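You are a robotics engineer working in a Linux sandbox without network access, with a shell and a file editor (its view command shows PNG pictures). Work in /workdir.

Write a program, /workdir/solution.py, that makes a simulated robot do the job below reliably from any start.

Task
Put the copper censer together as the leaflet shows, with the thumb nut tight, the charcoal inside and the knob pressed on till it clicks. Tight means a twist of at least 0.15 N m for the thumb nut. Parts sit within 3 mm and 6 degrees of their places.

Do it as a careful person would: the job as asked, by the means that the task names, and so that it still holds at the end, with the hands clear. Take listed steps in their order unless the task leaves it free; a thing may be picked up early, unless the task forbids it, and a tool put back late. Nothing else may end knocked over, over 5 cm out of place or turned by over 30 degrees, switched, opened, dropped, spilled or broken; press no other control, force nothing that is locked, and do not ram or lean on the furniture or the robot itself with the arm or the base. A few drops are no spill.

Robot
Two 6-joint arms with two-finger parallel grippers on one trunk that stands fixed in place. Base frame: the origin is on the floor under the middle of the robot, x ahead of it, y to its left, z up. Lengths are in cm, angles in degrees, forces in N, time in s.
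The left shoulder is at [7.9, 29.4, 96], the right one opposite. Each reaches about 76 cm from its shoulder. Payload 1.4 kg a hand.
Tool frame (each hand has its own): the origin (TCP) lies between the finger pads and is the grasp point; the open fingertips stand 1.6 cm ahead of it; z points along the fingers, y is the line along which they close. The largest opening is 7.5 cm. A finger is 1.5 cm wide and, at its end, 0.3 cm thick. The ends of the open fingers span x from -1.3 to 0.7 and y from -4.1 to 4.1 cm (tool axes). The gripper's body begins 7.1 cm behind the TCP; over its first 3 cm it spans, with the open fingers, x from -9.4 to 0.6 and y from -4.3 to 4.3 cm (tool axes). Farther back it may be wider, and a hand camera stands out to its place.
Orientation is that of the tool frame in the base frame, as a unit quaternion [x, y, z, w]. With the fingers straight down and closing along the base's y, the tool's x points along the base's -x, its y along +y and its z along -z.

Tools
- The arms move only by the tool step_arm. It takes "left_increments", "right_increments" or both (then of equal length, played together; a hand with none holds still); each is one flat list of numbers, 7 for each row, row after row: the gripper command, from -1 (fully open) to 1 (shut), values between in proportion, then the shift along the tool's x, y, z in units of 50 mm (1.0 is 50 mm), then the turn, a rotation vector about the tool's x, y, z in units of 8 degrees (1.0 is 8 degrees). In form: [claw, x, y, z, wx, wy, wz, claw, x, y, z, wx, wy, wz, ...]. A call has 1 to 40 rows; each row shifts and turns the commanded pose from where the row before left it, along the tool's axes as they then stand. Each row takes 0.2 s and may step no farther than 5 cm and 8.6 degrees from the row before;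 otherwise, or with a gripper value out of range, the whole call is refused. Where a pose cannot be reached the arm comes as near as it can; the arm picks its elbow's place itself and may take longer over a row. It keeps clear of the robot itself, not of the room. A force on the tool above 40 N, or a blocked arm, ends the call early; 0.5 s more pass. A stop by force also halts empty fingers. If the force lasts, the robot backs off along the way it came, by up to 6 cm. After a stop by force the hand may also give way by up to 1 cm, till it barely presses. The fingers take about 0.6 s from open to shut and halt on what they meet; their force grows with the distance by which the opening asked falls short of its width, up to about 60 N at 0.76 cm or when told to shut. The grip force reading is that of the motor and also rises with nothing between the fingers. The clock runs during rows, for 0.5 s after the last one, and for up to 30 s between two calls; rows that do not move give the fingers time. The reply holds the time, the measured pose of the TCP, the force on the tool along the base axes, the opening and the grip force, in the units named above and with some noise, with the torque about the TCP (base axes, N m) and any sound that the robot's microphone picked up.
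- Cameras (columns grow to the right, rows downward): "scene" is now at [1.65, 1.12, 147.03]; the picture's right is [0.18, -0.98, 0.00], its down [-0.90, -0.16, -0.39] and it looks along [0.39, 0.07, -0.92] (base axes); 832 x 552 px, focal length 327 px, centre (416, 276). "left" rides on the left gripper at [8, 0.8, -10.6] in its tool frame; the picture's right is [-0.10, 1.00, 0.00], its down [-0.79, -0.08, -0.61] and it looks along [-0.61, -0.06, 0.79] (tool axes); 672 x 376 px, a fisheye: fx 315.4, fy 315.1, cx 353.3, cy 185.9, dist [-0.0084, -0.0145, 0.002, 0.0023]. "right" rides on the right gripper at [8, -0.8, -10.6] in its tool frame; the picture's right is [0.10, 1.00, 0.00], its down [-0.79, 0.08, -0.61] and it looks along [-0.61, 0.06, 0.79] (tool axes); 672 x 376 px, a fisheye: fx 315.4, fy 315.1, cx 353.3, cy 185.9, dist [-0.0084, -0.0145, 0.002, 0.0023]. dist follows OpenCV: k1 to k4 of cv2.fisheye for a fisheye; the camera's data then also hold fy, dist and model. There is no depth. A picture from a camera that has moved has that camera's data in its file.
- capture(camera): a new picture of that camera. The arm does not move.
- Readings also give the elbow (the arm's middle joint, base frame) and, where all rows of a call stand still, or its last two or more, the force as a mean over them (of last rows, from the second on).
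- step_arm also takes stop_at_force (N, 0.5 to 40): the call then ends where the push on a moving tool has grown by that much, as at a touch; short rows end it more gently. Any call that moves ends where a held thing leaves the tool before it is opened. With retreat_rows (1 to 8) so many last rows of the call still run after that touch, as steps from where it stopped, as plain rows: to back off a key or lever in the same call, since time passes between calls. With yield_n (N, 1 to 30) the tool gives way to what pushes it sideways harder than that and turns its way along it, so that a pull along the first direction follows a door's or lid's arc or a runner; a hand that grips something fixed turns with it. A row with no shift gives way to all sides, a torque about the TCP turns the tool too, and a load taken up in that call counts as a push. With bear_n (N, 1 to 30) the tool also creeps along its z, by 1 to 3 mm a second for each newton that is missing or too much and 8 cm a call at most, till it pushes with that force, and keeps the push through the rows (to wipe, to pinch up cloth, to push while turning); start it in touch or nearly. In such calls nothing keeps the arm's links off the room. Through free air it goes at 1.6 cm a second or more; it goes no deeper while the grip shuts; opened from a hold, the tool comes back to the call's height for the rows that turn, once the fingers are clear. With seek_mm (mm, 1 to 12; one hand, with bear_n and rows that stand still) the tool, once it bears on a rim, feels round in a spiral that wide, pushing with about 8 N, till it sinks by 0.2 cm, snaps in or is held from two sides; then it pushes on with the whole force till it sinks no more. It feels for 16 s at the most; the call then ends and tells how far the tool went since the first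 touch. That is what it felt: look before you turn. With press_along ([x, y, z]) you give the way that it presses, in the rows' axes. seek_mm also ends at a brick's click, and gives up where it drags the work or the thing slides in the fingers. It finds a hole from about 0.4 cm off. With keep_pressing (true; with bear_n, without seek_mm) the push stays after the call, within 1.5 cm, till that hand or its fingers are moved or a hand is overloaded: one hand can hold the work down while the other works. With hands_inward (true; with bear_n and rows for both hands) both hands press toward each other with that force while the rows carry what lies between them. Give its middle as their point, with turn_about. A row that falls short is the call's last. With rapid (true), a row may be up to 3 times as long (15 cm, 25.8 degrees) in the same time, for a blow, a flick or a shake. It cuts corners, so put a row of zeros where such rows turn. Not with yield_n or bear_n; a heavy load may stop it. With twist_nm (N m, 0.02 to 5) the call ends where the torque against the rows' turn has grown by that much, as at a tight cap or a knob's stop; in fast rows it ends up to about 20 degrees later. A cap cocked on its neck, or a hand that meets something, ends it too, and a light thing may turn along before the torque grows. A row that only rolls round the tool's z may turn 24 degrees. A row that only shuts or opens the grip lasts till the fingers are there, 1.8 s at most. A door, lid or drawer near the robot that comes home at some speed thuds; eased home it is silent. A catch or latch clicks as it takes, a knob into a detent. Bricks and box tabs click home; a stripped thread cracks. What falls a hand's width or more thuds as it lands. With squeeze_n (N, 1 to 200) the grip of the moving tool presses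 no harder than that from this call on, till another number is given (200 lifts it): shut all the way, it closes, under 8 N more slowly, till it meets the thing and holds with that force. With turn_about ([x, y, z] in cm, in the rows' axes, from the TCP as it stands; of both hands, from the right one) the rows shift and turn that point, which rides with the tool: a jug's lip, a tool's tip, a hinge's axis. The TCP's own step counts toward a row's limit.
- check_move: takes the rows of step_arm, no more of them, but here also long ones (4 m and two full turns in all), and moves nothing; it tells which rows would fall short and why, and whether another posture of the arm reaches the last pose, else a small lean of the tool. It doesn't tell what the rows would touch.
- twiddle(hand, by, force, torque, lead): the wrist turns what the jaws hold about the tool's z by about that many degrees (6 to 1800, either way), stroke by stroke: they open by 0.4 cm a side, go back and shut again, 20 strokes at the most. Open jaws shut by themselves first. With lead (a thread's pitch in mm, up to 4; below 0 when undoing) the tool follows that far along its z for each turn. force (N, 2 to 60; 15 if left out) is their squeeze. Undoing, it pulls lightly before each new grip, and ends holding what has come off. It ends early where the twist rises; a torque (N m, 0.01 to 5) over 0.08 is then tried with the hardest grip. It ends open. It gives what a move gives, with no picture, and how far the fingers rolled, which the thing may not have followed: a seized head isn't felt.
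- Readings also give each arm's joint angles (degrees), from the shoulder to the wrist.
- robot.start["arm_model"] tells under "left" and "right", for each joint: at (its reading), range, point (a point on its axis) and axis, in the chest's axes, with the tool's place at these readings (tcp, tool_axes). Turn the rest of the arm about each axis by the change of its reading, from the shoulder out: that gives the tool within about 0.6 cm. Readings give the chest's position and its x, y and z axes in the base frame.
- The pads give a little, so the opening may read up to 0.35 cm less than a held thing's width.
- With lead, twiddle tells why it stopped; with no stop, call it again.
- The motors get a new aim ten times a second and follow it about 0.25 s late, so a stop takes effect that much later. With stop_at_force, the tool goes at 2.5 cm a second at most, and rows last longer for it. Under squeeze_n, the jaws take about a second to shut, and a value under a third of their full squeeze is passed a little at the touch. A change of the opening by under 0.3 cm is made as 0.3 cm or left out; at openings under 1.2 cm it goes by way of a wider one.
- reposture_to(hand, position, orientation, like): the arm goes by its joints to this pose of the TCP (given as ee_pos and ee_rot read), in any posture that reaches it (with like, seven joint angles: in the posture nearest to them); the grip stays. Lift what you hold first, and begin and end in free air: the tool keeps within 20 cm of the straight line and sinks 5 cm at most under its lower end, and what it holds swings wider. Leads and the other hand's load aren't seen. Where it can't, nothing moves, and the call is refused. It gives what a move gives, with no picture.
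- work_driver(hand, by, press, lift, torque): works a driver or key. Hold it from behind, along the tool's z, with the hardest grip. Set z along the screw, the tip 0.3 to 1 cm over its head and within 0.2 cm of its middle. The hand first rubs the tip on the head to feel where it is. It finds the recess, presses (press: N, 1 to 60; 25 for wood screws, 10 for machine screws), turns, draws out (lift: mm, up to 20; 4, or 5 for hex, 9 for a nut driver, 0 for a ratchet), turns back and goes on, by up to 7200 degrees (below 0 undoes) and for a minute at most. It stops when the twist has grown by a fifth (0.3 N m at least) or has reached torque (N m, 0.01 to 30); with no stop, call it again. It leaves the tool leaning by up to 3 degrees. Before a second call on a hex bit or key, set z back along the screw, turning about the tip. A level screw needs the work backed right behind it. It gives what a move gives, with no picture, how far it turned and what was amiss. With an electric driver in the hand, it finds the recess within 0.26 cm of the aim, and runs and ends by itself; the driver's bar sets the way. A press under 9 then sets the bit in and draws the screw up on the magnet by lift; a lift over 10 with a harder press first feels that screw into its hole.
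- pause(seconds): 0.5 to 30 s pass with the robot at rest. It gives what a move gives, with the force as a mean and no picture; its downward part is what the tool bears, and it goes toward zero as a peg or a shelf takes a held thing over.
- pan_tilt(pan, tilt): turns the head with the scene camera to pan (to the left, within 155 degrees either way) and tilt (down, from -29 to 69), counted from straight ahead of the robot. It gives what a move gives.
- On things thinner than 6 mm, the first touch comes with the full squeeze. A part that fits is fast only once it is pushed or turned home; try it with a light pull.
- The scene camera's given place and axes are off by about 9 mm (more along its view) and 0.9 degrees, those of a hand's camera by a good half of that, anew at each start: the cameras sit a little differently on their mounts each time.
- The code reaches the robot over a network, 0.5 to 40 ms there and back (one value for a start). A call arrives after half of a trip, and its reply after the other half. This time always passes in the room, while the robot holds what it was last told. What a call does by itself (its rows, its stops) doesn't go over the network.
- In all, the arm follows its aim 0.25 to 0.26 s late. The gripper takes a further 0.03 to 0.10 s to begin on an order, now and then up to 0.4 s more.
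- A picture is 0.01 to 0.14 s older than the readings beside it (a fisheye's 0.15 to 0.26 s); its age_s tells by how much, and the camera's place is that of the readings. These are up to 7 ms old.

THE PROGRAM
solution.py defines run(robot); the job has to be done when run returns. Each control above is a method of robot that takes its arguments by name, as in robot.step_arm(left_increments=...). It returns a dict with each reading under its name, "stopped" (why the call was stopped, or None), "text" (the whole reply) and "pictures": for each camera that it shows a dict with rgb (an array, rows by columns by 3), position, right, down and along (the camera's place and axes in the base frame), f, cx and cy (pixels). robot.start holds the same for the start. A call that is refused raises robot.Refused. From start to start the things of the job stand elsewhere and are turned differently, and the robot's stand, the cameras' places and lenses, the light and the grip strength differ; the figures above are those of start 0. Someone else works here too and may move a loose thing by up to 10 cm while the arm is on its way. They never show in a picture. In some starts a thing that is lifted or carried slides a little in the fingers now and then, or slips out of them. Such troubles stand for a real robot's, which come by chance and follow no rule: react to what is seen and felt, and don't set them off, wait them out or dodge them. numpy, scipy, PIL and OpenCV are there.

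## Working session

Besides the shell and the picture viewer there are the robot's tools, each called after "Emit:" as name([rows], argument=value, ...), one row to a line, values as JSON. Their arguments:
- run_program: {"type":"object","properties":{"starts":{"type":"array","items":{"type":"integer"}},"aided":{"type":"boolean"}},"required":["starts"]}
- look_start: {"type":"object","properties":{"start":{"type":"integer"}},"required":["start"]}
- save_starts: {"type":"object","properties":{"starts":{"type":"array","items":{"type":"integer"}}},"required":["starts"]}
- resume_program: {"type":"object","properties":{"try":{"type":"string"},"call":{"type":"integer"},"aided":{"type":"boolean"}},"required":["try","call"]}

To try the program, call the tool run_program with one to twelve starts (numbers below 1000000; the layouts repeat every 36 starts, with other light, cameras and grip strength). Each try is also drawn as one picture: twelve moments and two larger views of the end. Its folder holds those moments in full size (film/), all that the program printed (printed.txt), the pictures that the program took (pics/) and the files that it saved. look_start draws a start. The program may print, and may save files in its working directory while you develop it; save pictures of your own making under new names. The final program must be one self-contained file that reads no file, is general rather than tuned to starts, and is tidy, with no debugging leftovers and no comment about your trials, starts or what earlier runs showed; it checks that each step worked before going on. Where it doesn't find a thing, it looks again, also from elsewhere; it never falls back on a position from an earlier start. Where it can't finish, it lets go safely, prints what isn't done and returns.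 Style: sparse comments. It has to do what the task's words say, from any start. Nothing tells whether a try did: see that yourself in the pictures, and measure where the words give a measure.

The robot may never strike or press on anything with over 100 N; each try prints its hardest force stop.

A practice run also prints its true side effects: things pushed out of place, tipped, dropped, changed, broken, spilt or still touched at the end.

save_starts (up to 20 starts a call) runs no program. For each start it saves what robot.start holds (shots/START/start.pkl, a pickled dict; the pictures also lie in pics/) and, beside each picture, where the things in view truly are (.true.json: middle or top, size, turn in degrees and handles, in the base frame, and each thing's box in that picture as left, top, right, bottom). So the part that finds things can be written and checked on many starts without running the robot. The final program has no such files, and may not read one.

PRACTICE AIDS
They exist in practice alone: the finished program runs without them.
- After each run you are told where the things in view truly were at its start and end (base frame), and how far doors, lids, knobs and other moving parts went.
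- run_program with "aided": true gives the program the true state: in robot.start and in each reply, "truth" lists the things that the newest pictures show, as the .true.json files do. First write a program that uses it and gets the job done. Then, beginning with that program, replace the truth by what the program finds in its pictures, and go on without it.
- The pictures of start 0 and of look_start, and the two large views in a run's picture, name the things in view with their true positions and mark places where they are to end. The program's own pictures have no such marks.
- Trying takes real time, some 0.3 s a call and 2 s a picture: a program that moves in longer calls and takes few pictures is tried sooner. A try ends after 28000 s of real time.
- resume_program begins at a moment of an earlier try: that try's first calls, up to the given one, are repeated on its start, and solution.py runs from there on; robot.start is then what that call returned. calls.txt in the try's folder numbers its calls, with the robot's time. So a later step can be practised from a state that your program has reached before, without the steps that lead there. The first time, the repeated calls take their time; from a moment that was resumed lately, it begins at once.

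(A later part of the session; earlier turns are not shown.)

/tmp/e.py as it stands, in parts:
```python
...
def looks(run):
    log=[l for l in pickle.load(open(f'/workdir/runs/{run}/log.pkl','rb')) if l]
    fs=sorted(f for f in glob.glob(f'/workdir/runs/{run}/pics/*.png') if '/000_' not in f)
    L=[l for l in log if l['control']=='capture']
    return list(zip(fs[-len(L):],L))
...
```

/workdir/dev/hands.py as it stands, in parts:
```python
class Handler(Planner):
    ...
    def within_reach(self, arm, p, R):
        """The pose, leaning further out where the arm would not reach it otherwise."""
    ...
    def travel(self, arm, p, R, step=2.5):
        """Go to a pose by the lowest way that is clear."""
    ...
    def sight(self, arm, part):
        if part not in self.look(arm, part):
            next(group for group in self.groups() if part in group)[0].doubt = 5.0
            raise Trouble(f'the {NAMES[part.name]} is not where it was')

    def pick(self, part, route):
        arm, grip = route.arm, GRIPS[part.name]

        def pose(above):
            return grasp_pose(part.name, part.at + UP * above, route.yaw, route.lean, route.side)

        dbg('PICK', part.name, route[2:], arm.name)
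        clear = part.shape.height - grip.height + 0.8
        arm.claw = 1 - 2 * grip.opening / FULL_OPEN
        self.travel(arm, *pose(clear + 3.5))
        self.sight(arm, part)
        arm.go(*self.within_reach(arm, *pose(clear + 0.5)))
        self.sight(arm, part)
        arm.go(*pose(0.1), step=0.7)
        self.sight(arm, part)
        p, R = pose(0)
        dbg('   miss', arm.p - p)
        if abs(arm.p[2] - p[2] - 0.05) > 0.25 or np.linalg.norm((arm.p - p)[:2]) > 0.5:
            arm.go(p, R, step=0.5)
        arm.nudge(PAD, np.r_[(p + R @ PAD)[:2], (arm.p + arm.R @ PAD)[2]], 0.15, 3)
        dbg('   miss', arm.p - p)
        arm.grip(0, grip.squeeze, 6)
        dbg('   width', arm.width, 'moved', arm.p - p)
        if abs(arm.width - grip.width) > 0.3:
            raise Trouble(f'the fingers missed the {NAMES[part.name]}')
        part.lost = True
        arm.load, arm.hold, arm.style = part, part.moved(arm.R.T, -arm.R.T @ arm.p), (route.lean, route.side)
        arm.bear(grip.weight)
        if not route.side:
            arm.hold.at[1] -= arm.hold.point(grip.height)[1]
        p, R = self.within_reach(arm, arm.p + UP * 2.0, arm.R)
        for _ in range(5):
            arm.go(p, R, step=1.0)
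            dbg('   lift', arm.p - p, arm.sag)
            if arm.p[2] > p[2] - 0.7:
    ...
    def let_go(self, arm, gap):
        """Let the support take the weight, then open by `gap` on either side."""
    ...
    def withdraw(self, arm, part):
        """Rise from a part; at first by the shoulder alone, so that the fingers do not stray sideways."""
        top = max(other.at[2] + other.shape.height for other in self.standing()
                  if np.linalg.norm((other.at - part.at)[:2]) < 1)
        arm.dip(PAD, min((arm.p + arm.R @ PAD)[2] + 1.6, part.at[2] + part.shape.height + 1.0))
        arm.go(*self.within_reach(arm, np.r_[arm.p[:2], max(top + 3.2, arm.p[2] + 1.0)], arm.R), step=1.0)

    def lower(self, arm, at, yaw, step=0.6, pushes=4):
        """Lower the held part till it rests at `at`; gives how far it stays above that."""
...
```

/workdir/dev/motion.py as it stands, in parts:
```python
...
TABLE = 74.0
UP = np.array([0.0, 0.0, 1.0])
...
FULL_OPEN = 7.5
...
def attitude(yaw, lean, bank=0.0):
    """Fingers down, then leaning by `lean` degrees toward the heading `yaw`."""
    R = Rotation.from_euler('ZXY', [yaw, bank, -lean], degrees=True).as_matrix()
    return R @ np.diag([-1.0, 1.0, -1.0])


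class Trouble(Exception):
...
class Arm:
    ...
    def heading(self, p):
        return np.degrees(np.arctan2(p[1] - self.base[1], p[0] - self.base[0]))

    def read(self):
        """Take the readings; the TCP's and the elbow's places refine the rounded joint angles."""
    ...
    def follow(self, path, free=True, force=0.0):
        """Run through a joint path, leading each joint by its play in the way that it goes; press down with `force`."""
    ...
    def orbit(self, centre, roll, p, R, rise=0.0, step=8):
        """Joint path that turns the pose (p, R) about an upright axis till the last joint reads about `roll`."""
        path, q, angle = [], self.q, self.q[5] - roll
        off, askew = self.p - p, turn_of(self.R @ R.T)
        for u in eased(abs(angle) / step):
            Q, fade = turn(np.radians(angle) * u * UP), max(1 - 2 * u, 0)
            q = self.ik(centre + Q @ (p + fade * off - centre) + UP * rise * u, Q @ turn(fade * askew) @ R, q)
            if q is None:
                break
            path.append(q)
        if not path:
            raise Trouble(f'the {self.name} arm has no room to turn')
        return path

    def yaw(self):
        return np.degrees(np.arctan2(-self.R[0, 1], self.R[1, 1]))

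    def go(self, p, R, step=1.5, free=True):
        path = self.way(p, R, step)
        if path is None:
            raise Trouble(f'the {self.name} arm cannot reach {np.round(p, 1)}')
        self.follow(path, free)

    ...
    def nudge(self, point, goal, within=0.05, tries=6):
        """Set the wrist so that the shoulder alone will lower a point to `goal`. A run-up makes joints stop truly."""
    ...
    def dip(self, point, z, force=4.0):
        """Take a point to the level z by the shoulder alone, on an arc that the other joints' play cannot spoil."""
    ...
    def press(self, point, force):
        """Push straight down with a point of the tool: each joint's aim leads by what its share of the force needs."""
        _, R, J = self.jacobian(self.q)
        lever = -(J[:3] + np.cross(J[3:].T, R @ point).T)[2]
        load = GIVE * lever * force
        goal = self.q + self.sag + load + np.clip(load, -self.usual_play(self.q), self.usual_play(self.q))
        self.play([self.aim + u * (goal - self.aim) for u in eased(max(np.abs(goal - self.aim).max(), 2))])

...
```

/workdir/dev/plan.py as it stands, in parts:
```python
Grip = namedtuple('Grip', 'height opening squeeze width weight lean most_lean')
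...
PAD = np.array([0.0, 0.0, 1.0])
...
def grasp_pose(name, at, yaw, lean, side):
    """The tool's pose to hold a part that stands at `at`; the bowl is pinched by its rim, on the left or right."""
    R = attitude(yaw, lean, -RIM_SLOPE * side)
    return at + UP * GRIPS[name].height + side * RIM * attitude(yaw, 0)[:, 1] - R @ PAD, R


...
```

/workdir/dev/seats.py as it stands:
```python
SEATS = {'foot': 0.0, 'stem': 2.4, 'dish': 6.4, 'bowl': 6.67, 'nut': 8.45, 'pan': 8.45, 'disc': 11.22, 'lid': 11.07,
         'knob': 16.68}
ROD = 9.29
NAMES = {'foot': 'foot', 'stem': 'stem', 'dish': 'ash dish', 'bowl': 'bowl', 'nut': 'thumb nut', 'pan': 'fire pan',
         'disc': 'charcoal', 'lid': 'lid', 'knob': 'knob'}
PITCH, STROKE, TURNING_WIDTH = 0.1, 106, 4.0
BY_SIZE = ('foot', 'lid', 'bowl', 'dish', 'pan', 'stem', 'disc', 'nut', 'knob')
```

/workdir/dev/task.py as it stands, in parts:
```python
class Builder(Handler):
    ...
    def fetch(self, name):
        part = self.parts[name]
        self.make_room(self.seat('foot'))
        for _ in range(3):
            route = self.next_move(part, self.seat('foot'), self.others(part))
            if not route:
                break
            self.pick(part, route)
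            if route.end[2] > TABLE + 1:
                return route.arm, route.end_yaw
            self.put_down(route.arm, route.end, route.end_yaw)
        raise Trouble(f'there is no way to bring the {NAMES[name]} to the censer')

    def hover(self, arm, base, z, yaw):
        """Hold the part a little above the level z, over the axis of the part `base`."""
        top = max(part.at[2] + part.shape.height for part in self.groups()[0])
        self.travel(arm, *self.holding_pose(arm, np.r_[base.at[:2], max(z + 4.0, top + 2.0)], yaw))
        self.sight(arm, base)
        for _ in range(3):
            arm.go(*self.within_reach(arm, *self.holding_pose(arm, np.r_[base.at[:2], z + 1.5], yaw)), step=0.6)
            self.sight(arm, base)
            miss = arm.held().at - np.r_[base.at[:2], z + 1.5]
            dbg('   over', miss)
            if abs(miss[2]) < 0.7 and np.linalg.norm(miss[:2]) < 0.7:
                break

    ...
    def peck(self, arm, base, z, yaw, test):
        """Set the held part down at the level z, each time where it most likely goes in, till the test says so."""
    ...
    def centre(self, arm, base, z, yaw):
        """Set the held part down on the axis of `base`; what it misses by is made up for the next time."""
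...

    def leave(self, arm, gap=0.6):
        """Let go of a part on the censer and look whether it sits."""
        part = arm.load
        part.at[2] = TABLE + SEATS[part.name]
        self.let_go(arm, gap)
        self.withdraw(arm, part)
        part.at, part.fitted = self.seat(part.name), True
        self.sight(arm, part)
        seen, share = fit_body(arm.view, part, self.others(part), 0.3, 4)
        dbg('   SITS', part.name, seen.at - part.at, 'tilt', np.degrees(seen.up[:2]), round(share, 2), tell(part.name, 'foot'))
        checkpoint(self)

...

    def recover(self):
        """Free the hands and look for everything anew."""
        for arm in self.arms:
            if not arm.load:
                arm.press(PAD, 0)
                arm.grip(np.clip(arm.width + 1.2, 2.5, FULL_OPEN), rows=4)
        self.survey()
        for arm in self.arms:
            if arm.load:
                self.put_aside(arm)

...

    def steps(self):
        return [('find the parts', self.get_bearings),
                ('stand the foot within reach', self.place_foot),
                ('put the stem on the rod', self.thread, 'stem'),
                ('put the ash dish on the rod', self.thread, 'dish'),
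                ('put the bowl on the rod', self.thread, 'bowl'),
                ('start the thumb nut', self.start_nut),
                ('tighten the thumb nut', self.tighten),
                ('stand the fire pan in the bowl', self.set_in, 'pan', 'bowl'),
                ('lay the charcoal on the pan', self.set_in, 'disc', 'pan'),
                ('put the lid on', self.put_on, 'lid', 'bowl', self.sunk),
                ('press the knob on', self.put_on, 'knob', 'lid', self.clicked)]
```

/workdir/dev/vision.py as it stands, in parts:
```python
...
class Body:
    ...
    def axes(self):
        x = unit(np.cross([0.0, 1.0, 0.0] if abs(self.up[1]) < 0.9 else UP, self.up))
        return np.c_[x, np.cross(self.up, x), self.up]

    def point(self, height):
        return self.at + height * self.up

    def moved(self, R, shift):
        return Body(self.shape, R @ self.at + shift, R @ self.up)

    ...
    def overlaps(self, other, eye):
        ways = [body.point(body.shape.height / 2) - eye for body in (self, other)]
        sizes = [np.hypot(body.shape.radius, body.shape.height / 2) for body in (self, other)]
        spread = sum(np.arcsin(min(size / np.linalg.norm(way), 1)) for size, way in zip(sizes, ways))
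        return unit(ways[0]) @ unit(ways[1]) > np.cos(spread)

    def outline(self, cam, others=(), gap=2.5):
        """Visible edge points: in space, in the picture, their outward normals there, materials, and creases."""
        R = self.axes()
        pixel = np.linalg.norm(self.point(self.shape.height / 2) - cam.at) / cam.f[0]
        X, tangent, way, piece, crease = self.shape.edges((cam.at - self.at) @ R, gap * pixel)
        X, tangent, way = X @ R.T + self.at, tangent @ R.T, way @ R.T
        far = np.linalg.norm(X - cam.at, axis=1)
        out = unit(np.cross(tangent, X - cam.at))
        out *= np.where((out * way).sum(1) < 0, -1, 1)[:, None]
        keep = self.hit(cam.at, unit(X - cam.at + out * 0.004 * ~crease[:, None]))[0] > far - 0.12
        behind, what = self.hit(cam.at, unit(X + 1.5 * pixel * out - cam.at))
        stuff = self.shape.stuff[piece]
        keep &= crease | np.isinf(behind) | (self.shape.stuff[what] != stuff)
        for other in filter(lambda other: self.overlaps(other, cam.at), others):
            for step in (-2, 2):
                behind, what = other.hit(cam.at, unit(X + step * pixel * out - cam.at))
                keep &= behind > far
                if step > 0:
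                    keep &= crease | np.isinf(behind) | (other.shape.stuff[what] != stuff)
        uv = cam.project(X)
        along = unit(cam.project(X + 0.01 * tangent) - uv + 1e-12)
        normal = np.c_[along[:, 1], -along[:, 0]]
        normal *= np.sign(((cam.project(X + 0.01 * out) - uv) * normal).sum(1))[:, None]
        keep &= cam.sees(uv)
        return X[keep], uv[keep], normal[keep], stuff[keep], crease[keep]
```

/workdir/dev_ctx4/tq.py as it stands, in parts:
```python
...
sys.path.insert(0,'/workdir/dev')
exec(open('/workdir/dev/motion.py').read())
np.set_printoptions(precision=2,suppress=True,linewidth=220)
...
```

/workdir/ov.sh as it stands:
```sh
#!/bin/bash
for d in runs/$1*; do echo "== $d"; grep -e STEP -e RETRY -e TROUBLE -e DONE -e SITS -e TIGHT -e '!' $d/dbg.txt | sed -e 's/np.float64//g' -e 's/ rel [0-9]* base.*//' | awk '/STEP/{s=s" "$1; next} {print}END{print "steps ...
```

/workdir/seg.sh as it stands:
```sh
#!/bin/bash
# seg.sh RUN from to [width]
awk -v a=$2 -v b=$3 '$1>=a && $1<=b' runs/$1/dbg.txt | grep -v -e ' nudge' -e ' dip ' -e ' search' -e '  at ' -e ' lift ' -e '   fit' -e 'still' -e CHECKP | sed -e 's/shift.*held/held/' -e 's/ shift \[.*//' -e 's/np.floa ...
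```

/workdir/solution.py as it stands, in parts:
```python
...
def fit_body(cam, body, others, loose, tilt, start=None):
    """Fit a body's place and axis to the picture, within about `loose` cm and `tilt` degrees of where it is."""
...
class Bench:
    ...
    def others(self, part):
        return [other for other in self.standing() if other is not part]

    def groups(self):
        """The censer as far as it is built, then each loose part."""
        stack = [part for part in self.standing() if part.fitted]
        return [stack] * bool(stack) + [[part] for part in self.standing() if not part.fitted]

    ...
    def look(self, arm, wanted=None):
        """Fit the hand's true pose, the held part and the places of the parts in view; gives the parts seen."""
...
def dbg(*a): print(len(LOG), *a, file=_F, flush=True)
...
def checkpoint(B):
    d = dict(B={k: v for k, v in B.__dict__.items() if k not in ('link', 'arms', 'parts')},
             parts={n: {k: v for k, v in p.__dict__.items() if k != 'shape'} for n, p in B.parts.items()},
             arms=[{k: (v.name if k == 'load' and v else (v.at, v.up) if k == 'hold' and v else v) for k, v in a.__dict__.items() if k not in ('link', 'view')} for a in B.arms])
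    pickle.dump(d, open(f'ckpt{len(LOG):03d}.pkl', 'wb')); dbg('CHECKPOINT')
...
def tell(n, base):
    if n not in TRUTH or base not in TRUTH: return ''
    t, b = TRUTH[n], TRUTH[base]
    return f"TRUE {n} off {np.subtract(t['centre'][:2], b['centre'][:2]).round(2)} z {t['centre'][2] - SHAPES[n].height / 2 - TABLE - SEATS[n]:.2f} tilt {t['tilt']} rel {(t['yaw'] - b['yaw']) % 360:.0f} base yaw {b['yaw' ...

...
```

View /workdir/pics/m1.png

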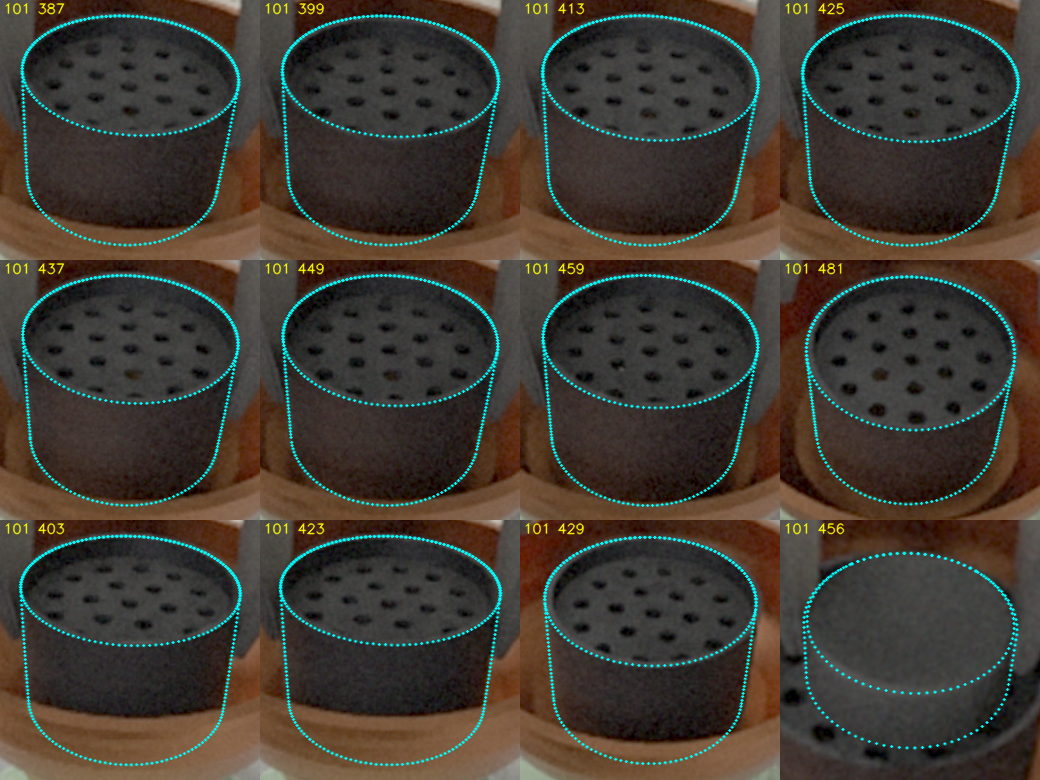

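```bash
cd /workdir; cp dev_ctx4/vision.py dev_ctx4/shapes.py dev/; python3 - <<'EOF'
s=open('dev/motion.py').read()
s=s.replace('''        """Joint path that turns the pose (p, R) about an upright axis till the last joint reads about `roll`."""
        path, q, angle = [], self.q, self.q[5] - roll''','''        """Joint path that turns the pose (p, R) about an upright axis till the hand's roll is about `roll`."""
        path, q, angle = [], self.q, self.roll() - roll''')
s=s.replace('''    def yaw(self):''','''    def roll(self):
        """The last joint's angle, clockwise as the hand looks."""
        return self.q[5] * np.sign(self.axes[5] @ self.tool[:, 2])

    def yaw(self):''')
open('dev/motion.py','w').write(s)

s=open('dev/plan.py').read()
i,j=s.index("Grip = "),s.index("PAD = ")
s=s[:i]+'''Grip = namedtuple('Grip', 'height opening squeeze width weight lean most_lean release')
GRIPS = {'foot': Grip(5.2, 3.5, 60, 0.55, 8, 15, 45, 0.6),
         'stem': Grip(3.3, 5.0, 60, 2.7, 0.2, 15, 28, 0.6),
         'dish': Grip(0.9, 7.5, 40, 5.55, 0.5, 15, 28, 0.6),
         'bowl': Grip(4.0, 2.6, 60, 0.45, 1.5, 15, 28, 0.6),
         'nut': Grip(1.1, 4.8, 50, 2.6, 0.5, 10, 18, 0.7),
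         'pan': Grip(2.6, 7.2, 20, 4.9, 0.8, 15, 28, 0.35),
         'disc': Grip(1.25, 5.4, 10, 3.2, 0.1, 15, 22, 0.14),
         'lid': Grip(4.9, 4.0, 50, 1.6, 1.5, 15, 28, 0.6),
         'knob': Grip(1.3, 4.6, 60, 2.35, 0.1, 10, 20, 0.6)}
'''+s[j:]
open('dev/plan.py','w').write(s)

s=open('dev/hands.py').read()
s=s.replace("        arm.claw = 1 - 2 * grip.opening / FULL_OPEN\n","        arm.claw = 1 - 2 * (grip.opening if part.at[2] < TABLE + 1 else grip.width + 1.2) / FULL_OPEN\n")
s=s.replace("        part.lost = True\n        arm.load,","        part.lost, part.fitted = True, part.name == 'foot'\n        arm.load,")
open('dev/hands.py','w').write(s)

s=open('dev/task.py').read()
s=s.replace('''            if route.end[2] > TABLE + 1:
                return route.arm, route.end_yaw''','''            if route.end[2] > TABLE + 1:
                return route''')
i,j=s.index("    def leave"),s.index("    def recover")
s=s[:i]+'''    def sits(self, arm, part):
        """Look at a part on the censer, if need be also from lower down, and tell whether it is in its place."""
        seat = part.at.copy()
        for again in (False, True):
            if again:
                back = attitude(arm.yaw(), 0)[:, 0]
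                arm.go(*self.within_reach(arm, arm.p + 3 * back + 0.5 * UP, attitude(arm.yaw(), max(arm.style[0] + 5, 28))))
            self.sight(arm, part)
            free = (0.3, 0.3, 0.02) if part.name in ('pan', 'disc') else 0.3
            seen, share = fit_body(arm.view, part, self.others(part), free, 0.2 if part.name in ('pan', 'disc') else 4)
            miss, tilt = seen.at - part.at, np.degrees(np.linalg.norm(seen.up[:2]))
            dbg('   SITS', part.name, miss, 'tilt', round(tilt, 1), round(share, 2), tell(part.name, 'bowl' if SEATS[part.name] > 8 else 'foot'))
            if share > 0.35 and (part.name in THREADED or np.linalg.norm(miss) < 0.2 and tilt < 4.5):
                return True
        if share < 0.25:
            part.fitted, part.lost = False, True
            raise Trouble(f'the {NAMES[part.name]} is not on the censer')
        part.at = part.at + miss
        return False

    def fit(self, name, insert):
        """Fetch a part, put it on and let go; it is gripped anew for as long as it does not sit right."""
        part, route = self.parts[name], self.fetch(name)
        for _ in range(4):
            insert(route.arm, route.end_yaw)
            part.at[2] = TABLE + SEATS[name]
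            self.let_go(route.arm, GRIPS[name].release)
            part.fitted = True
            self.withdraw(route.arm, part)
            part.at = self.seat(name)
            if self.sits(route.arm, part):
                checkpoint(self)
                return
            self.pick(part, route._replace(yaw=route.end_yaw))
        raise Trouble(f'the {NAMES[name]} does not sit right')

    def thread(self, arm, yaw):
        name, foot = arm.load.name, self.parts['foot']
        self.peck(arm, foot, TABLE + ROD, yaw, self.sunk)
        arm.grip(0, GRIPS[name].squeeze / 4)
        self.lower(arm, self.seat(name), yaw)
        self.miss(arm, foot, TABLE + SEATS[name])

    def set_in(self, arm, yaw):
        self.centre(arm, self.parts['bowl'], TABLE + SEATS[arm.load.name], yaw)

    def cover(self, arm, yaw):
        self.peck(arm, self.parts['bowl'], self.parts['bowl'].top(), yaw, self.sunk)

    def press_on(self, arm, yaw):
        self.peck(arm, self.parts['lid'], self.parts['lid'].top(), yaw, self.clicked)

    def start_nut(self):
        route = self.fetch('nut')
        nut, foot = self.parts['nut'], self.parts['foot']
        self.peck(route.arm, foot, TABLE + ROD, route.end_yaw, self.caught)
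        self.let_go(route.arm, GRIPS['nut'].release)
        nut.at, nut.fitted = np.r_[foot.at[:2], TABLE + ROD - 0.22], True

    def stroke(self, arm, angle, force, look):
        """Roll back, grip the nut and turn it by `angle`, pressing down with `force`; gives the twist read at the end."""
        nut, grip = self.parts['nut'], GRIPS['nut']
        pose = grasp_pose('nut', nut.at - UP * 0.1, arm.yaw(), grip.lean, 0)
        arm.follow(arm.orbit(nut.at, STROKE - angle, *pose), False)
        if look:
            self.sight(arm, nut)
        if abs((arm.p + arm.R @ PAD - nut.at)[2] - grip.height + 0.1) > 0.25:
            arm.dip(PAD, nut.at[2] + grip.height - 0.1)
        arm.nudge(PAD, np.r_[nut.at[:2], (arm.p + arm.R @ PAD)[2]], 0.25, 2)
        miss = arm.p + arm.R @ PAD - nut.at
        arm.grip(0, grip.squeeze, 5)
        if abs(arm.width - grip.width) > 0.3:
            raise Trouble('the fingers missed the thumb nut')
        if force:
            arm.press(PAD, force)
        begun = arm.roll()
        arm.follow(arm.orbit(nut.at, STROKE, arm.p, arm.R, -0.12, 4 if force else 8), False, force)
        twist = self.link.state[arm.name + '_ft_torque'][2]
        nut.at[2] = max(nut.at[2] - PITCH * (arm.roll() - begun) / 360, TABLE + SEATS['nut'])
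        dbg('   stroke', force, round(arm.roll() - begun), 'pad', miss, 'twist', twist, 'lag', (arm.aim - arm.q - arm.sag)[5].round(2), tell('nut', 'foot') if look else '')
        arm.press(PAD, 0)
        arm.grip(TURNING_WIDTH, rows=3)
        return twist

    def holds_twist(self, arm, idle):
        """The foot would spin before the nut is tight, so these short strokes press it onto the table."""
        good = 0
        for force in (12, 12, 18, 18):
            twist = self.stroke(arm, 55, force, True) - idle
            good += twist > TIGHT + 0.08
            if good == 2 or twist < 0.08:
                break
        return good == 2

    def tighten(self):
        nut, lean = self.parts['nut'], GRIPS['nut'].lean
        arm = min(self.arms, key=lambda arm: np.linalg.norm(arm.p - nut.at))
        if np.linalg.norm(arm.p - nut.at) > 4:
            arm = min(self.arms, key=lambda arm: np.linalg.norm(nut.at[:2] - arm.base))
            arm.claw = 1 - 2 * TURNING_WIDTH / FULL_OPEN
            self.travel(arm, *grasp_pose('nut', nut.at + UP * 4, arm.heading(nut.at), lean, 0))
            self.sight(arm, nut)
            arm.go(*grasp_pose('nut', nut.at, arm.heading(nut.at), lean, 0), step=0.7)
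        for stroke in range(22):
            near = nut.at[2] < TABLE + SEATS['nut'] + 0.2
            twist = self.stroke(arm, 2 * STROKE, 0, near or stroke % 2 == 0)
            idle = np.median(self.twists or [0.08])
            if not near:
                self.twists.append(twist)
            if (twist > idle + 0.06 or nut.at[2] == TABLE + SEATS['nut']) and self.holds_twist(arm, idle):
                nut.at = self.seat('nut')
                self.withdraw(arm, nut)
                self.look(arm); dbg('TIGHT', tell('nut', 'foot')); checkpoint(self)
                return
        raise Trouble('the thumb nut does not get tight')

'''+s[j:]
i=s.index("    def steps")
s=s[:i]+'''    def steps(self):
        return [('find the parts', self.get_bearings),
                ('stand the foot within reach', self.place_foot),
                ('put the stem on the rod', self.fit, 'stem', self.thread),
                ('put the ash dish on the rod', self.fit, 'dish', self.thread),
                ('put the bowl on the rod', self.fit, 'bowl', self.thread),
                ('start the thumb nut', self.start_nut),
                ('tighten the thumb nut', self.tighten),
                ('stand the fire pan in the bowl', self.fit, 'pan', self.set_in),
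                ('lay the charcoal on the pan', self.fit, 'disc', self.set_in),
                ('put the lid on', self.fit, 'lid', self.cover),
                ('press the knob on', self.fit, 'knob', self.press_on)]
'''
s=s.replace("        seat = part.at.copy()\n","")
s=s.replace("top = max(part.at[2] + part.shape.height for part in self.groups()[0])","top = max(part.top() for part in self.groups()[0])")
open('dev/task.py','w').write(s)
s=open('dev/vision.py').read()
s=s.replace('''    def moved(self, R, shift):''','''    def middle(self):
        return self.point(self.shape.height / 2)

    def top(self):
        return self.at[2] + self.shape.height

    def moved(self, R, shift):''')
open('dev/vision.py','w').write(s)
s=open('dev/seats.py').read()
s=s.replace("PITCH, STROKE, TURNING_WIDTH = 0.1, 106, 4.0","PITCH, STROKE, TURNING_WIDTH, TIGHT = 0.1, 104, 4.0, 0.15")
s+="THREADED = ('stem', 'dish', 'bowl')\n"
open('dev/seats.py','w').write(s)
import re,glob
for f in ['vision','sight','survey','bench','plan','hands','task']:
    s=open(f'dev/{f}.py').read()
    s=re.sub(r'(\w+)\.point\(\1\.shape\.height / 2\)',r'\1.middle()',s) if f!='vision' else s.replace("body.point(body.shape.height / 2)","body.middle()").replace("norm(self.point(self.shape.height / 2)","norm(self.middle()")
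    if f!='vision': s=re.sub(r'(\w+)\.at\[2\] \+ \1\.shape\.height',r'\1.top()',s)
    open(f'dev/{f}.py','w').write(s)
EOF
./build.sh x3.py; grep -n "middle()\|top()" solution.py | wc -l
```

```text
13
```

Emit:
run_program(starts=[110,112,113,114,117,118,119,121,122,124,128,139], aided=true)

```text
start 110: the program ran to its end; ended at 964 s after 511 calls; force stops 0; side effects: none; picture: runs/031_start110/film.png
truly, at the start (base frame, cm): onyx censer foot middle [48.2, -11.9, 78.7], turned 51.0 degrees; turned stem middle [53.5, 9.9, 76.0], turned 176.0 degrees; brass ash dish middle [36.4, 22.3, 74.6], turned -167.0 degrees; copper bowl middle [49.0, 21.4, 76.5], turned -156.0 degrees; iron fire pan middle [36.0, -33.2, 75.6], turned -20.0 degrees; charcoal disc middle [36.3, -16.2, 74.6], turned -68.0 degrees; pierced lid middle [51.8, -31.0, 77.2], turned -161.0 degrees; thumb nut middle [34.3, 12.8, 74.7], turned -27.0 degrees; wooden knob middle [45.7, 2.3, 75.2], turned -45.0 degrees; leaflet middle [71.2, -3.7, 87.3], turned -88.0 degrees
truly, at the end (base frame, cm): onyx censer foot middle [44.0, -8.2, 78.7], turned 173.0 degrees; turned stem middle [44.1, -8.1, 78.4], turned -82.0 degrees; brass ash dish middle [44.1, -8.1, 81.0], turned -75.0 degrees; copper bowl middle [44.0, -8.2, 83.2], turned -69.0 degrees; iron fire pan middle [44.1, -8.2, 84.1], turned 15.0 degrees; charcoal disc middle [44.2, -8.1, 85.8], turned -73.0 degrees; pierced lid middle [44.1, -8.1, 88.3], turned -130.0 degrees; wooden knob middle [44.1, -8.1, 91.9], turned -43.0 degrees

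start 112: the program ran to its end; ended at 986 s after 545 calls; force stops 0; side effects: none; picture: runs/031_start112/film.png
truly, at the start (base frame, cm): onyx censer foot middle [54.3, 2.7, 78.7], turned 172.0 degrees; turned stem middle [38.9, 24.7, 76.0], turned 72.0 degrees; brass ash dish middle [42.4, 13.0, 74.6], turned -45.0 degrees; copper bowl middle [52.1, 31.0, 76.5], turned -42.0 degrees; iron fire pan middle [36.9, -12.9, 75.6], turned -149.0 degrees; charcoal disc middle [37.8, 2.9, 74.6], turned -87.0 degrees; pierced lid middle [48.9, -14.8, 77.2], turned 85.0 degrees; thumb nut middle [58.0, -29.7, 74.7], turned 32.0 degrees; wooden knob middle [51.3, 13.8, 75.2], turned -55.0 degrees
truly, at the end (base frame, cm): onyx censer foot middle [40.6, 3.3, 78.7], turned 66.0 degrees; copper bowl middle [40.6, 3.3, 83.2], turned -178.0 degrees; iron fire pan middle [40.6, 3.2, 84.1], turned -132.0 degrees; charcoal disc middle [40.6, 3.2, 85.8], turned -89.0 degrees; pierced lid middle [40.6, 3.3, 88.3], turned 109.0 degrees; wooden knob middle [40.6, 3.3, 91.9], turned -74.0 degrees

start 113: the program ran to its end; ended at 931 s after 511 calls; force stops 0; side effects: none; picture: runs/031_start113/film.png
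truly, at the start (base frame, cm): onyx censer foot middle [52.0, -3.7, 78.7], turned -25.0 degrees; turned stem middle [53.7, 12.3, 76.0], turned 73.0 degrees; brass ash dish middle [37.8, 16.8, 74.6], turned 8.0 degrees; copper bowl middle [57.0, 22.9, 76.5], turned -151.0 degrees; iron fire pan middle [56.6, -31.0, 75.6], turned 55.0 degrees; charcoal disc middle [40.7, -32.7, 74.6], turned -111.0 degrees; pierced lid middle [46.1, -21.3, 77.2], turned -88.0 degrees; thumb nut middle [35.4, -3.4, 74.7], turned -102.0 degrees; wooden knob middle [36.0, 8.6, 75.2], turned -144.0 degrees; leaflet middle [72.0, -8.4, 87.3], turned -90.0 degrees
truly, at the end (base frame, cm): onyx censer foot middle [40.1, -2.2, 78.7], turned 92.0 degrees; turned stem middle [40.1, -2.1, 78.4], turned 156.0 degrees; brass ash dish middle [40.1, -2.1, 81.0], turned 90.0 degrees; copper bowl middle [40.1, -2.2, 83.2], turned -85.0 degrees; iron fire pan middle [40.2, -2.1, 84.1], turned 93.0 degrees; charcoal disc middle [40.2, -2.1, 85.8], turned -64.0 degrees; pierced lid middle [40.1, -2.2, 88.3], turned -60.0 degrees; thumb nut middle [40.1, -2.2, 83.2], turned -47.0 degrees; wooden knob middle [40.1, -2.2, 91.9], turned -157.0 degrees

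start 114: the program ran to its end; ended at 1085 s after 631 calls; force stops 0; side effects: none; picture: runs/031_start114/film.png
truly, at the start (base frame, cm): onyx censer foot middle [50.1, -5.1, 78.7], turned -104.0 degrees; turned stem middle [48.4, 13.4, 76.0], turned -133.0 degrees; brass ash dish middle [42.6, 23.4, 74.6], turned 171.0 degrees; copper bowl middle [63.2, 22.2, 76.5], turned -176.0 degrees; iron fire pan middle [39.7, -22.4, 75.6], turned 150.0 degrees; charcoal disc middle [49.1, -35.8, 74.6], turned 26.0 degrees; pierced lid middle [53.8, -21.3, 77.2], turned -90.0 degrees; thumb nut middle [44.8, 7.3, 74.7], turned -31.0 degrees; wooden knob middle [39.6, 2.3, 75.2], turned 10.0 degrees; leaflet middle [73.0, -6.7, 87.3], turned -90.0 degrees
truly, at the end (base frame, cm): onyx censer foot middle [45.1, -8.4, 78.7], turned 34.0 degrees; turned stem middle [45.1, -8.4, 78.4], turned -13.0 degrees; brass ash dish middle [45.1, -8.4, 81.0], turned -85.0 degrees; copper bowl middle [45.1, -8.4, 83.2], turned -77.0 degrees; iron fire pan middle [45.2, -8.4, 84.1], turned 165.0 degrees; charcoal disc middle [45.1, -8.5, 85.8], turned 61.0 degrees; pierced lid middle [45.0, -8.4, 88.3], turned -72.0 degrees; thumb nut middle [45.1, -8.4, 83.2], turned 28.0 degrees; wooden knob middle [45.0, -8.4, 91.9], turned -5.0 degrees

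start 117: the program ran to its end; ended at 1314 s after 752 calls; force stops 0; side effects: none; picture: runs/031_start117/film.png
truly, at the start (base frame, cm): onyx censer foot middle [49.9, 10.2, 78.7], turned -91.0 degrees; turned stem middle [46.6, -2.2, 76.0], turned -91.0 degrees; brass ash dish middle [36.4, 3.0, 74.6], turned -36.0 degrees; copper bowl middle [38.0, 23.1, 76.5], turned 170.0 degrees; iron fire pan middle [27.9, -20.5, 75.6], turned 130.0 degrees; charcoal disc middle [33.1, -7.7, 74.6], turned 91.0 degrees; pierced lid middle [48.0, -23.1, 77.2], turned 159.0 degrees; thumb nut middle [29.0, -0.9, 74.7], turned 51.0 degrees; wooden knob middle [37.2, 13.3, 75.2], turned -41.0 degrees; leaflet middle [68.7, -2.4, 87.3], turned -87.0 degrees
truly, at the end (base frame, cm): onyx censer foot middle [51.0, 18.8, 78.7], turned -162.0 degrees; turned stem middle [51.0, 18.8, 78.4], turned -148.0 degrees; brass ash dish middle [51.0, 18.8, 81.0], turned -93.0 degrees; copper bowl middle [51.0, 18.8, 83.2], turned 84.0 degrees; iron fire pan middle [51.0, 18.8, 84.1], turned -178.0 degrees; charcoal disc middle [51.0, 19.0, 85.8], turned 132.0 degrees; pierced lid middle [50.9, 18.7, 88.3], turned -141.0 degrees; wooden knob middle [50.9, 18.7, 91.9], turned -30.0 degrees

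start 118: the program ran to its end; ended at 1060 s after 602 calls; force stops 0; side effects: none; picture: runs/031_start118/film.png
truly, at the start (base frame, cm): onyx censer foot middle [46.2, -14.4, 78.7], turned -93.0 degrees; turned stem middle [43.5, 7.4, 76.0], turned 87.0 degrees; brass ash dish middle [45.4, 20.5, 74.6], turned 41.0 degrees; copper bowl middle [60.2, 17.1, 76.5], turned 40.0 degrees; iron fire pan middle [55.3, -26.6, 75.6], turned -98.0 degrees; charcoal disc middle [52.9, -37.2, 74.6], turned -119.0 degrees; pierced lid middle [59.2, -0.2, 77.2], turned -85.0 degrees; thumb nut middle [45.0, -29.0, 74.7], turned -25.0 degrees; wooden knob middle [48.7, -0.6, 75.2], turned -148.0 degrees
truly, at the end (base frame, cm): onyx censer foot middle [46.3, -13.3, 78.7], turned 122.0 degrees; turned stem middle [46.3, -13.4, 78.4], turned -81.0 degrees; brass ash dish middle [46.3, -13.4, 81.0], turned -150.0 degrees; copper bowl middle [46.3, -13.4, 83.2], turned -148.0 degrees; iron fire pan middle [46.3, -13.4, 84.1], turned -80.0 degrees; pierced lid middle [46.3, -13.3, 88.3], turned -77.0 degrees; thumb nut middle [46.3, -13.3, 83.2], turned 147.0 degrees; wooden knob middle [46.3, -13.3, 92.1], turned -160.0 degrees

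start 119: the program ran to its end; ended at 1468 s after 764 calls; force stops 0; side effects: censer pan on the floor; censer coal on the floor; picture: runs/031_start119/film.png
truly, at the start (base frame, cm): onyx censer foot middle [53.3, 6.6, 78.7], turned -128.0 degrees; turned stem middle [38.9, 7.2, 76.0], turned 59.0 degrees; brass ash dish middle [41.9, 26.1, 74.6], turned 163.0 degrees; copper bowl middle [56.6, 23.0, 76.5], turned 78.0 degrees; iron fire pan middle [52.5, -11.2, 75.6], turned -97.0 degrees; charcoal disc middle [40.2, -17.4, 74.6], turned 37.0 degrees; pierced lid middle [65.3, -25.0, 77.2], turned -91.0 degrees; thumb nut middle [49.3, -33.9, 74.7], turned -109.0 degrees; wooden knob middle [39.4, -1.0, 75.2], turned 77.0 degrees
truly, at the end (base frame, cm): onyx censer foot middle [45.5, 14.1, 78.7], turned 72.0 degrees; turned stem middle [45.4, 14.1, 78.4], turned -94.0 degrees; brass ash dish middle [45.4, 14.1, 81.0], turned -18.0 degrees; copper bowl middle [45.4, 14.1, 83.2], turned -107.0 degrees; charcoal disc middle [55.2, 33.6, 0.6], turned -18.0 degrees; pierced lid middle [65.3, -25.0, 77.2], turned -91.0 degrees; thumb nut middle [45.5, 14.1, 83.2], turned 47.0 degrees; wooden knob middle [39.4, -1.0, 75.2], turned 77.0 degrees; leaflet middle [79.0, 3.1, 87.3], turned -92.0 degrees
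TROUBLE lay the charcoal on the pan the charcoal is not where it was

start 121: the program ran to its end; ended at 1209 s after 670 calls; force stops 1, the hardest at 40 N; side effects: none; picture: runs/031_start121/film.png
truly, at the start (base frame, cm): onyx censer foot middle [48.5, 12.6, 78.7], turned -169.0 degrees; turned stem middle [40.7, 1.6, 76.0], turned 36.0 degrees; brass ash dish middle [35.8, 19.0, 74.6], turned -98.0 degrees; copper bowl middle [47.6, 27.3, 76.5], turned 77.0 degrees; iron fire pan middle [39.8, -23.5, 75.6], turned 108.0 degrees; charcoal disc middle [57.1, -2.3, 74.6], turned 3.0 degrees; pierced lid middle [53.4, -11.4, 77.2], turned 171.0 degrees; thumb nut middle [34.7, -4.1, 74.7], turned 26.0 degrees; wooden knob middle [57.1, 22.3, 75.2], turned 19.0 degrees
truly, at the end (base frame, cm): onyx censer foot middle [41.5, 11.5, 78.7], turned -53.0 degrees; turned stem middle [41.5, 11.5, 78.4], turned 169.0 degrees; copper bowl middle [41.5, 11.5, 83.2], turned 171.0 degrees; iron fire pan middle [41.2, 11.5, 84.1], turned 148.0 degrees; charcoal disc middle [41.4, 11.4, 85.8], turned 51.0 degrees; pierced lid middle [41.5, 11.5, 88.3], turned -160.0 degrees; wooden knob middle [41.5, 11.5, 91.9], turned -1.0 degrees

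start 122: the program ran to its end; ended at 1012 s after 570 calls; force stops 0; side effects: none; picture: runs/031_start122/film.png
truly, at the start (base frame, cm): onyx censer foot middle [50.2, 6.7, 78.7], turned -98.0 degrees; turned stem middle [35.8, 22.9, 76.0], turned 13.0 degrees; brass ash dish middle [36.8, 1.7, 74.6], turned -157.0 degrees; copper bowl middle [46.1, 26.7, 76.5], turned -21.0 degrees; iron fire pan middle [64.1, -20.2, 75.6], turned 33.0 degrees; charcoal disc middle [35.3, -15.9, 74.6], turned -50.0 degrees; pierced lid middle [45.7, -19.2, 77.2], turned 95.0 degrees; thumb nut middle [51.9, -7.4, 74.7], turned -47.0 degrees; wooden knob middle [37.1, 13.4, 75.2], turned 58.0 degrees
truly, at the end (base frame, cm): onyx censer foot middle [38.5, -1.9, 78.7], turned 11.0 degrees; copper bowl middle [38.5, -1.9, 83.2], turned 65.0 degrees; iron fire pan middle [38.5, -2.0, 84.1], turned 43.0 degrees; charcoal disc middle [38.4, -2.1, 85.8], turned -9.0 degrees; pierced lid middle [38.5, -1.9, 88.3], turned 121.0 degrees; wooden knob middle [38.5, -1.9, 91.9], turned 41.0 degrees

start 124: the program ran to its end; ended at 1106 s after 624 calls; force stops 0; side effects: none; picture: runs/031_start124/film.png
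truly, at the start (base frame, cm): onyx censer foot middle [59.1, -6.9, 78.7], turned 6.0 degrees; turned stem middle [41.9, 2.5, 76.0], turned -1.0 degrees; brass ash dish middle [39.7, 16.2, 74.6], turned 74.0 degrees; copper bowl middle [51.7, 6.9, 76.5], turned 17.0 degrees; iron fire pan middle [43.6, -8.0, 75.6], turned 50.0 degrees; charcoal disc middle [40.4, -29.2, 74.6], turned -14.0 degrees; pierced lid middle [62.1, -23.4, 77.2], turned 1.0 degrees; thumb nut middle [51.3, -20.6, 74.7], turned 174.0 degrees; wooden knob middle [57.4, 20.2, 75.2], turned -90.0 degrees
truly, at the end (base frame, cm): onyx censer foot middle [42.8, -9.1, 78.7], turned 118.0 degrees; turned stem middle [42.8, -9.1, 78.4], turned 91.0 degrees; brass ash dish middle [42.8, -9.1, 81.0], turned 161.0 degrees; copper bowl middle [42.8, -9.1, 83.2], turned 98.0 degrees; pierced lid middle [42.8, -9.1, 88.3], turned 25.0 degrees; wooden knob middle [42.8, -9.1, 92.1], turned -140.0 degrees

start 128: the program ran to its end; ended at 1099 s after 628 calls; force stops 0; side effects: none; picture: runs/031_start128/film.png
truly, at the start (base frame, cm): onyx censer foot middle [53.2, 22.7, 78.7], turned 111.0 degrees; turned stem middle [45.2, -9.0, 76.0], turned 131.0 degrees; brass ash dish middle [39.7, 25.6, 74.6], turned -76.0 degrees; copper bowl middle [49.4, 3.5, 76.5], turned -131.0 degrees; iron fire pan middle [37.5, -25.5, 75.6], turned -109.0 degrees; charcoal disc middle [41.5, -15.9, 74.6], turned 166.0 degrees; pierced lid middle [52.2, -20.2, 77.2], turned -95.0 degrees; thumb nut middle [50.4, -29.4, 74.7], turned -29.0 degrees; wooden knob middle [41.2, 18.7, 75.2], turned -173.0 degrees
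truly, at the end (base frame, cm): onyx censer foot middle [42.1, 5.1, 78.7], turned -38.0 degrees; turned stem middle [42.0, 5.1, 78.4], turned 26.0 degrees; copper bowl middle [42.0, 5.1, 83.2], turned 105.0 degrees; iron fire pan middle [42.0, 5.2, 84.1], turned -75.0 degrees; charcoal disc middle [41.9, 4.9, 85.8], turned -172.0 degrees; pierced lid middle [42.0, 5.1, 88.3], turned -62.0 degrees; wooden knob middle [42.0, 5.1, 91.9], turned 170.0 degrees

start 139: the program ran to its end; ended at 1263 s after 715 calls; force stops 0; side effects: none; picture: runs/031_start139/film.png
truly, at the start (base frame, cm): onyx censer foot middle [50.6, 2.7, 78.7], turned -86.0 degrees; turned stem middle [54.1, 31.7, 76.0], turned 73.0 degrees; brass ash dish middle [48.8, 24.4, 74.6], turned 32.0 degrees; copper bowl middle [63.3, 17.4, 76.5], turned 111.0 degrees; iron fire pan middle [46.0, -18.1, 75.6], turned 52.0 degrees; charcoal disc middle [54.9, -18.8, 74.6], turned -138.0 degrees; pierced lid middle [66.6, -9.3, 77.2], turned -88.0 degrees; thumb nut middle [48.5, -6.8, 74.7], turned -98.0 degrees; wooden knob middle [65.5, 5.8, 75.2], turned 5.0 degrees
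truly, at the end (base frame, cm): onyx censer foot middle [49.8, 14.7, 78.7], turned 37.0 degrees; turned stem middle [49.8, 14.6, 78.4], turned 164.0 degrees; copper bowl middle [49.8, 14.7, 83.2], turned -149.0 degrees; iron fire pan middle [49.8, 14.7, 84.1], turned 92.0 degrees; charcoal disc middle [49.7, 14.6, 85.8], turned -95.0 degrees; pierced lid middle [49.7, 14.7, 88.3], turned -55.0 degrees; wooden knob middle [49.7, 14.7, 92.1], turned -9.0 degrees
```

```bash
cd /workdir; ./ov.sh 031 | grep -v -e 'SITS stem' -e 'SITS dish' -e 'SITS bowl' -e 'SITS lid' -e TIGHT | sed -e 's/; the commanded.*//' -e 's/TRUE [a-z]* off/T/' -e 's/  */ /g' | cut -c1-130
```

```text
== runs/031_start110
14 RETRY the foot is not where it was
218 ! step_arm stopped in row 6 (right hand): the held thing left the tool
218 RETRY the thumb nut slipped out of the fingers
397 SITS pan [ 0.01 0. -0. ] tilt 0.0 0.47 T [0.1 0. ] z 0.01 tilt 0
432 SITS disc [ 0.2 -0.03 0. ] tilt 0.0 0.82 T [0.2 0.1] z -0.06 tilt 0
436 SITS disc [ 0.06 0. -0. ] tilt 0.0 0.93 T [0.2 0.1] z -0.06 tilt 0
498 ! step_arm None {'heard': 'snap'}
508 SITS knob [ 0.04 0.02 -0.02] tilt 2.0 0.91 T [0.1 0.1] z -0.03 tilt 0
511 DONE 1124 70
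steps at 0 11 52 94 136 200 261 362 397 436 471
== runs/031_start112
321 RETRY the fingers missed the thumb nut
426 SITS pan [-0.02 0.05 -0.01] tilt 0.0 0.62 T [ 0. -0.1] z 0.01 tilt 0
459 SITS disc [-0.03 0.29 0. ] tilt 0.0 0.79 T [ 0. -0.1] z -0.06 tilt 0
462 SITS disc [-0.05 -0.05 -0. ] tilt 0.0 0.82 T [ 0. -0.1] z -0.06 tilt 0
531 ! step_arm None {'heard': 'snap'}
542 SITS knob [-0. -0.02 0.04] tilt 2.5 0.96 T [0. 0.] z -0.03 tilt 0
545 DONE 1134 47
steps at 0 11 72 111 172 212 247 392 426 462 501
== runs/031_start113
368 SITS pan [ 0.01 -0.01 -0. ] tilt 0.0 0.54 T [0. 0.1] z 0.01 tilt 0
400 SITS disc [ 0.22 -0.13 0. ] tilt 0.0 0.89 T [0.1 0. ] z -0.06 tilt 0
403 SITS disc [ 0.03 -0.04 -0. ] tilt 0.0 0.89 T [0.1 0. ] z -0.06 tilt 0
493 ! step_arm None {'heard': 'snap'}
508 SITS knob [0.01 0.01 0.02] tilt 1.6 0.94 T [0. 0.] z -0.03 tilt 0
511 DONE 1127 55
steps at 0 11 71 110 149 202 233 330 368 403 468
== runs/031_start114
420 SITS pan [-0.04 -0.03 -0.01] tilt 0.0 0.58 T [0.1 0. ] z 0.01 tilt 0
430 RETRY the charcoal is not where it was
447 RETRY the charcoal is not where it was
463 RETRY the charcoal is not where it was
527 SITS disc [ 0.15 -0.04 0. ] tilt 0.0 0.86 T [ 0. -0.1] z -0.06 tilt 0
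618 ! step_arm None {'heard': 'snap'}
628 SITS knob [0.03 0.03 0.01] tilt 2.9 0.95 T [-0.1 0. ] z -0.03 tilt 0
631 DONE 1258 59
steps at 0 11 42 93 134 178 210 334 420 527 589
== runs/031_start117
312 RETRY the fingers missed the thumb nut
391 SITS pan [-0.06 0.03 -0. ] tilt 0.1 0.57 T [0. 0.] z 0.01 tilt 0
401 RETRY the charcoal is not where it was
442 SITS disc [-0.07 -0.08 -0. ] tilt 0.0 0.73 T [-0.1 0.2] z -0.06 tilt 0
649 RETRY the lid does not go on
739 ! step_arm None {'heard': 'snap'}
749 SITS knob [-0.01 0.01 0.05] tilt 1.9 0.96 T [-0.1 -0.1] z -0.03 tilt 0
752 DONE 1503 63
steps at 0 11 45 83 121 180 216 354 391 442 710
== runs/031_start118
201 RETRY the thumb nut is not where it was
425 SITS pan [-0.05 -0.01 -0.02] tilt 0.1 0.6 T [0. 0.] z 0.01 tilt 0
469 SITS disc [ 0.03 -0.01 0. ] tilt 0.0 1.0 T [-0.1 0. ] z -0.06 tilt 0
599 SITS knob [-0.02 -0.01 0.11] tilt 2.4 0.94 T [0. 0.1] z 0.17 tilt 0
602 DONE 1232 61
steps at 0 11 11 53 129 198 239 346 425 469 542
== runs/031_start119
481 RETRY the fire pan is not where it was
531 SITS pan [-0.03 -0.02 -0.01] tilt 0.0 0.53 T [-0.1 0. ] z 0.01 tilt 0
568 RETRY the charcoal is not where it was
634 SITS disc [0. 0. 0.] tilt 0.0 0.0 T [ 0.2 -0.1] z 2.54 tilt 1
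637 SITS disc [0. 0. 0.] tilt 0.0 0.0 T [-2.6 0.7] z 3.44 tilt 16
637 RETRY the charcoal is not on the censer
670 RETRY cannot find the charcoal
684 ! step_arm None {'heard': 'thud, thud, thud'}
703 RETRY cannot find the charcoal
735 RETRY cannot find the charcoal
764 RETRY the charcoal is not where it was
764 TROUBLE the charcoal is not where it was
steps at 0 11 45 85 138 285 348 447 531
== runs/031_start121
74 RETRY the stem is not where it was
474 SITS pan [-0.14 -0.17 -0. ] tilt 0.1 0.52 T [-0.2 -0.1] z 0.01 tilt 0
478 SITS pan [-0.13 -0.06 -0.01] tilt 0.1 0.54 T [-0.3 -0.1] z 0.01 tilt 0
487 ! step_arm stopped in row 9 (left hand): the force on the tool passed its limit at 40 N (the readings are from after the stop)
487 RETRY stopped in row 9 (left hand): the force on the tool passed its limit at 40 N (the readings are from after the stop)
508 RETRY the fingers missed the charcoal
579 SITS disc [-0.07 -0.09 0. ] tilt 0.0 0.88 T [-0.1 -0.1] z -0.06 tilt 0
657 ! step_arm None {'heard': 'snap'}
667 SITS knob [-0.04 -0.01 0.04] tilt 1.6 0.97 T [0. 0.] z -0.03 tilt 0
670 DONE 1339 77
steps at 0 11 71 118 171 215 245 341 478 579 626
== runs/031_start122
74 RETRY the stem is not where it was
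432 SITS pan [ 0.01 0.01 -0. ] tilt 0.1 0.55 T [0.1 0. ] z 0.01 tilt 0
490 SITS disc [ 0.05 -0.09 -0. ] tilt 0.0 0.6 T [-0.1 -0.2] z -0.06 tilt 0
557 ! step_arm None {'heard': 'snap'}
567 SITS knob [-0.01 0.02 0.03] tilt 1.0 0.96 T [0. 0.] z -0.03 tilt 0
570 DONE 1184 60
steps at 0 11 71 117 157 198 228 327 432 490 530
== runs/031_start124
329 ! step_arm stopped in row 11 (right hand): the held thing left the tool
329 RETRY stopped in row 11 (right hand): the held thing left the tool
418 SITS pan [-0.04 -0.04 -0. ] tilt 0.0 0.53 T [0. 0.] z 0.01 tilt 0
452 SITS disc [ 0.15 -0.05 0. ] tilt 0.0 0.91 T [0.1 0.1] z -0.06 tilt 0
621 SITS knob [-0.09 -0.05 0.17] tilt 3.6 0.99 T [0. 0.] z 0.17 tilt 0
624 DONE 1312 54
steps at 0 11 67 109 150 207 240 372 418 452 506
== runs/031_start128
259 RETRY the right arm has no room to turn
463 SITS pan [-0.04 -0.01 -0.01] tilt 0.0 0.57 T [0. 0.1] z 0.01 tilt 0
521 SITS disc [-0.06 0.09 0. ] tilt 0.0 0.9 T [-0.1 -0.2] z -0.06 tilt 0
615 ! step_arm None {'heard': 'snap'}
625 SITS knob [-0.02 0.03 0.01] tilt 1.3 0.99 T [0. 0.] z -0.03 tilt 0
628 DONE 1231 59
steps at 0 11 70 124 167 210 243 370 463 521 585
== runs/031_start139
96 ! step_arm stopped in row 5 (left hand): the held thing left the tool
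96 RETRY the ash dish slipped out of the fingers
508 SITS pan [-0.01 0.02 0. ] tilt 0.0 0.39 T [0.1 0.1] z 0.01 tilt 0
571 SITS disc [ 0.02 -0.14 0. ] tilt 0.0 0.94 T [-0.1 -0.1] z -0.06 tilt 0
712 SITS knob [-0.07 -0.01 0.08] tilt 1.7 0.92 T [-0.1 0. ] z 0.17 tilt 0
715 DONE 1316 61
steps at 0 11 45 82 186 255 323 438 508 571 640
```

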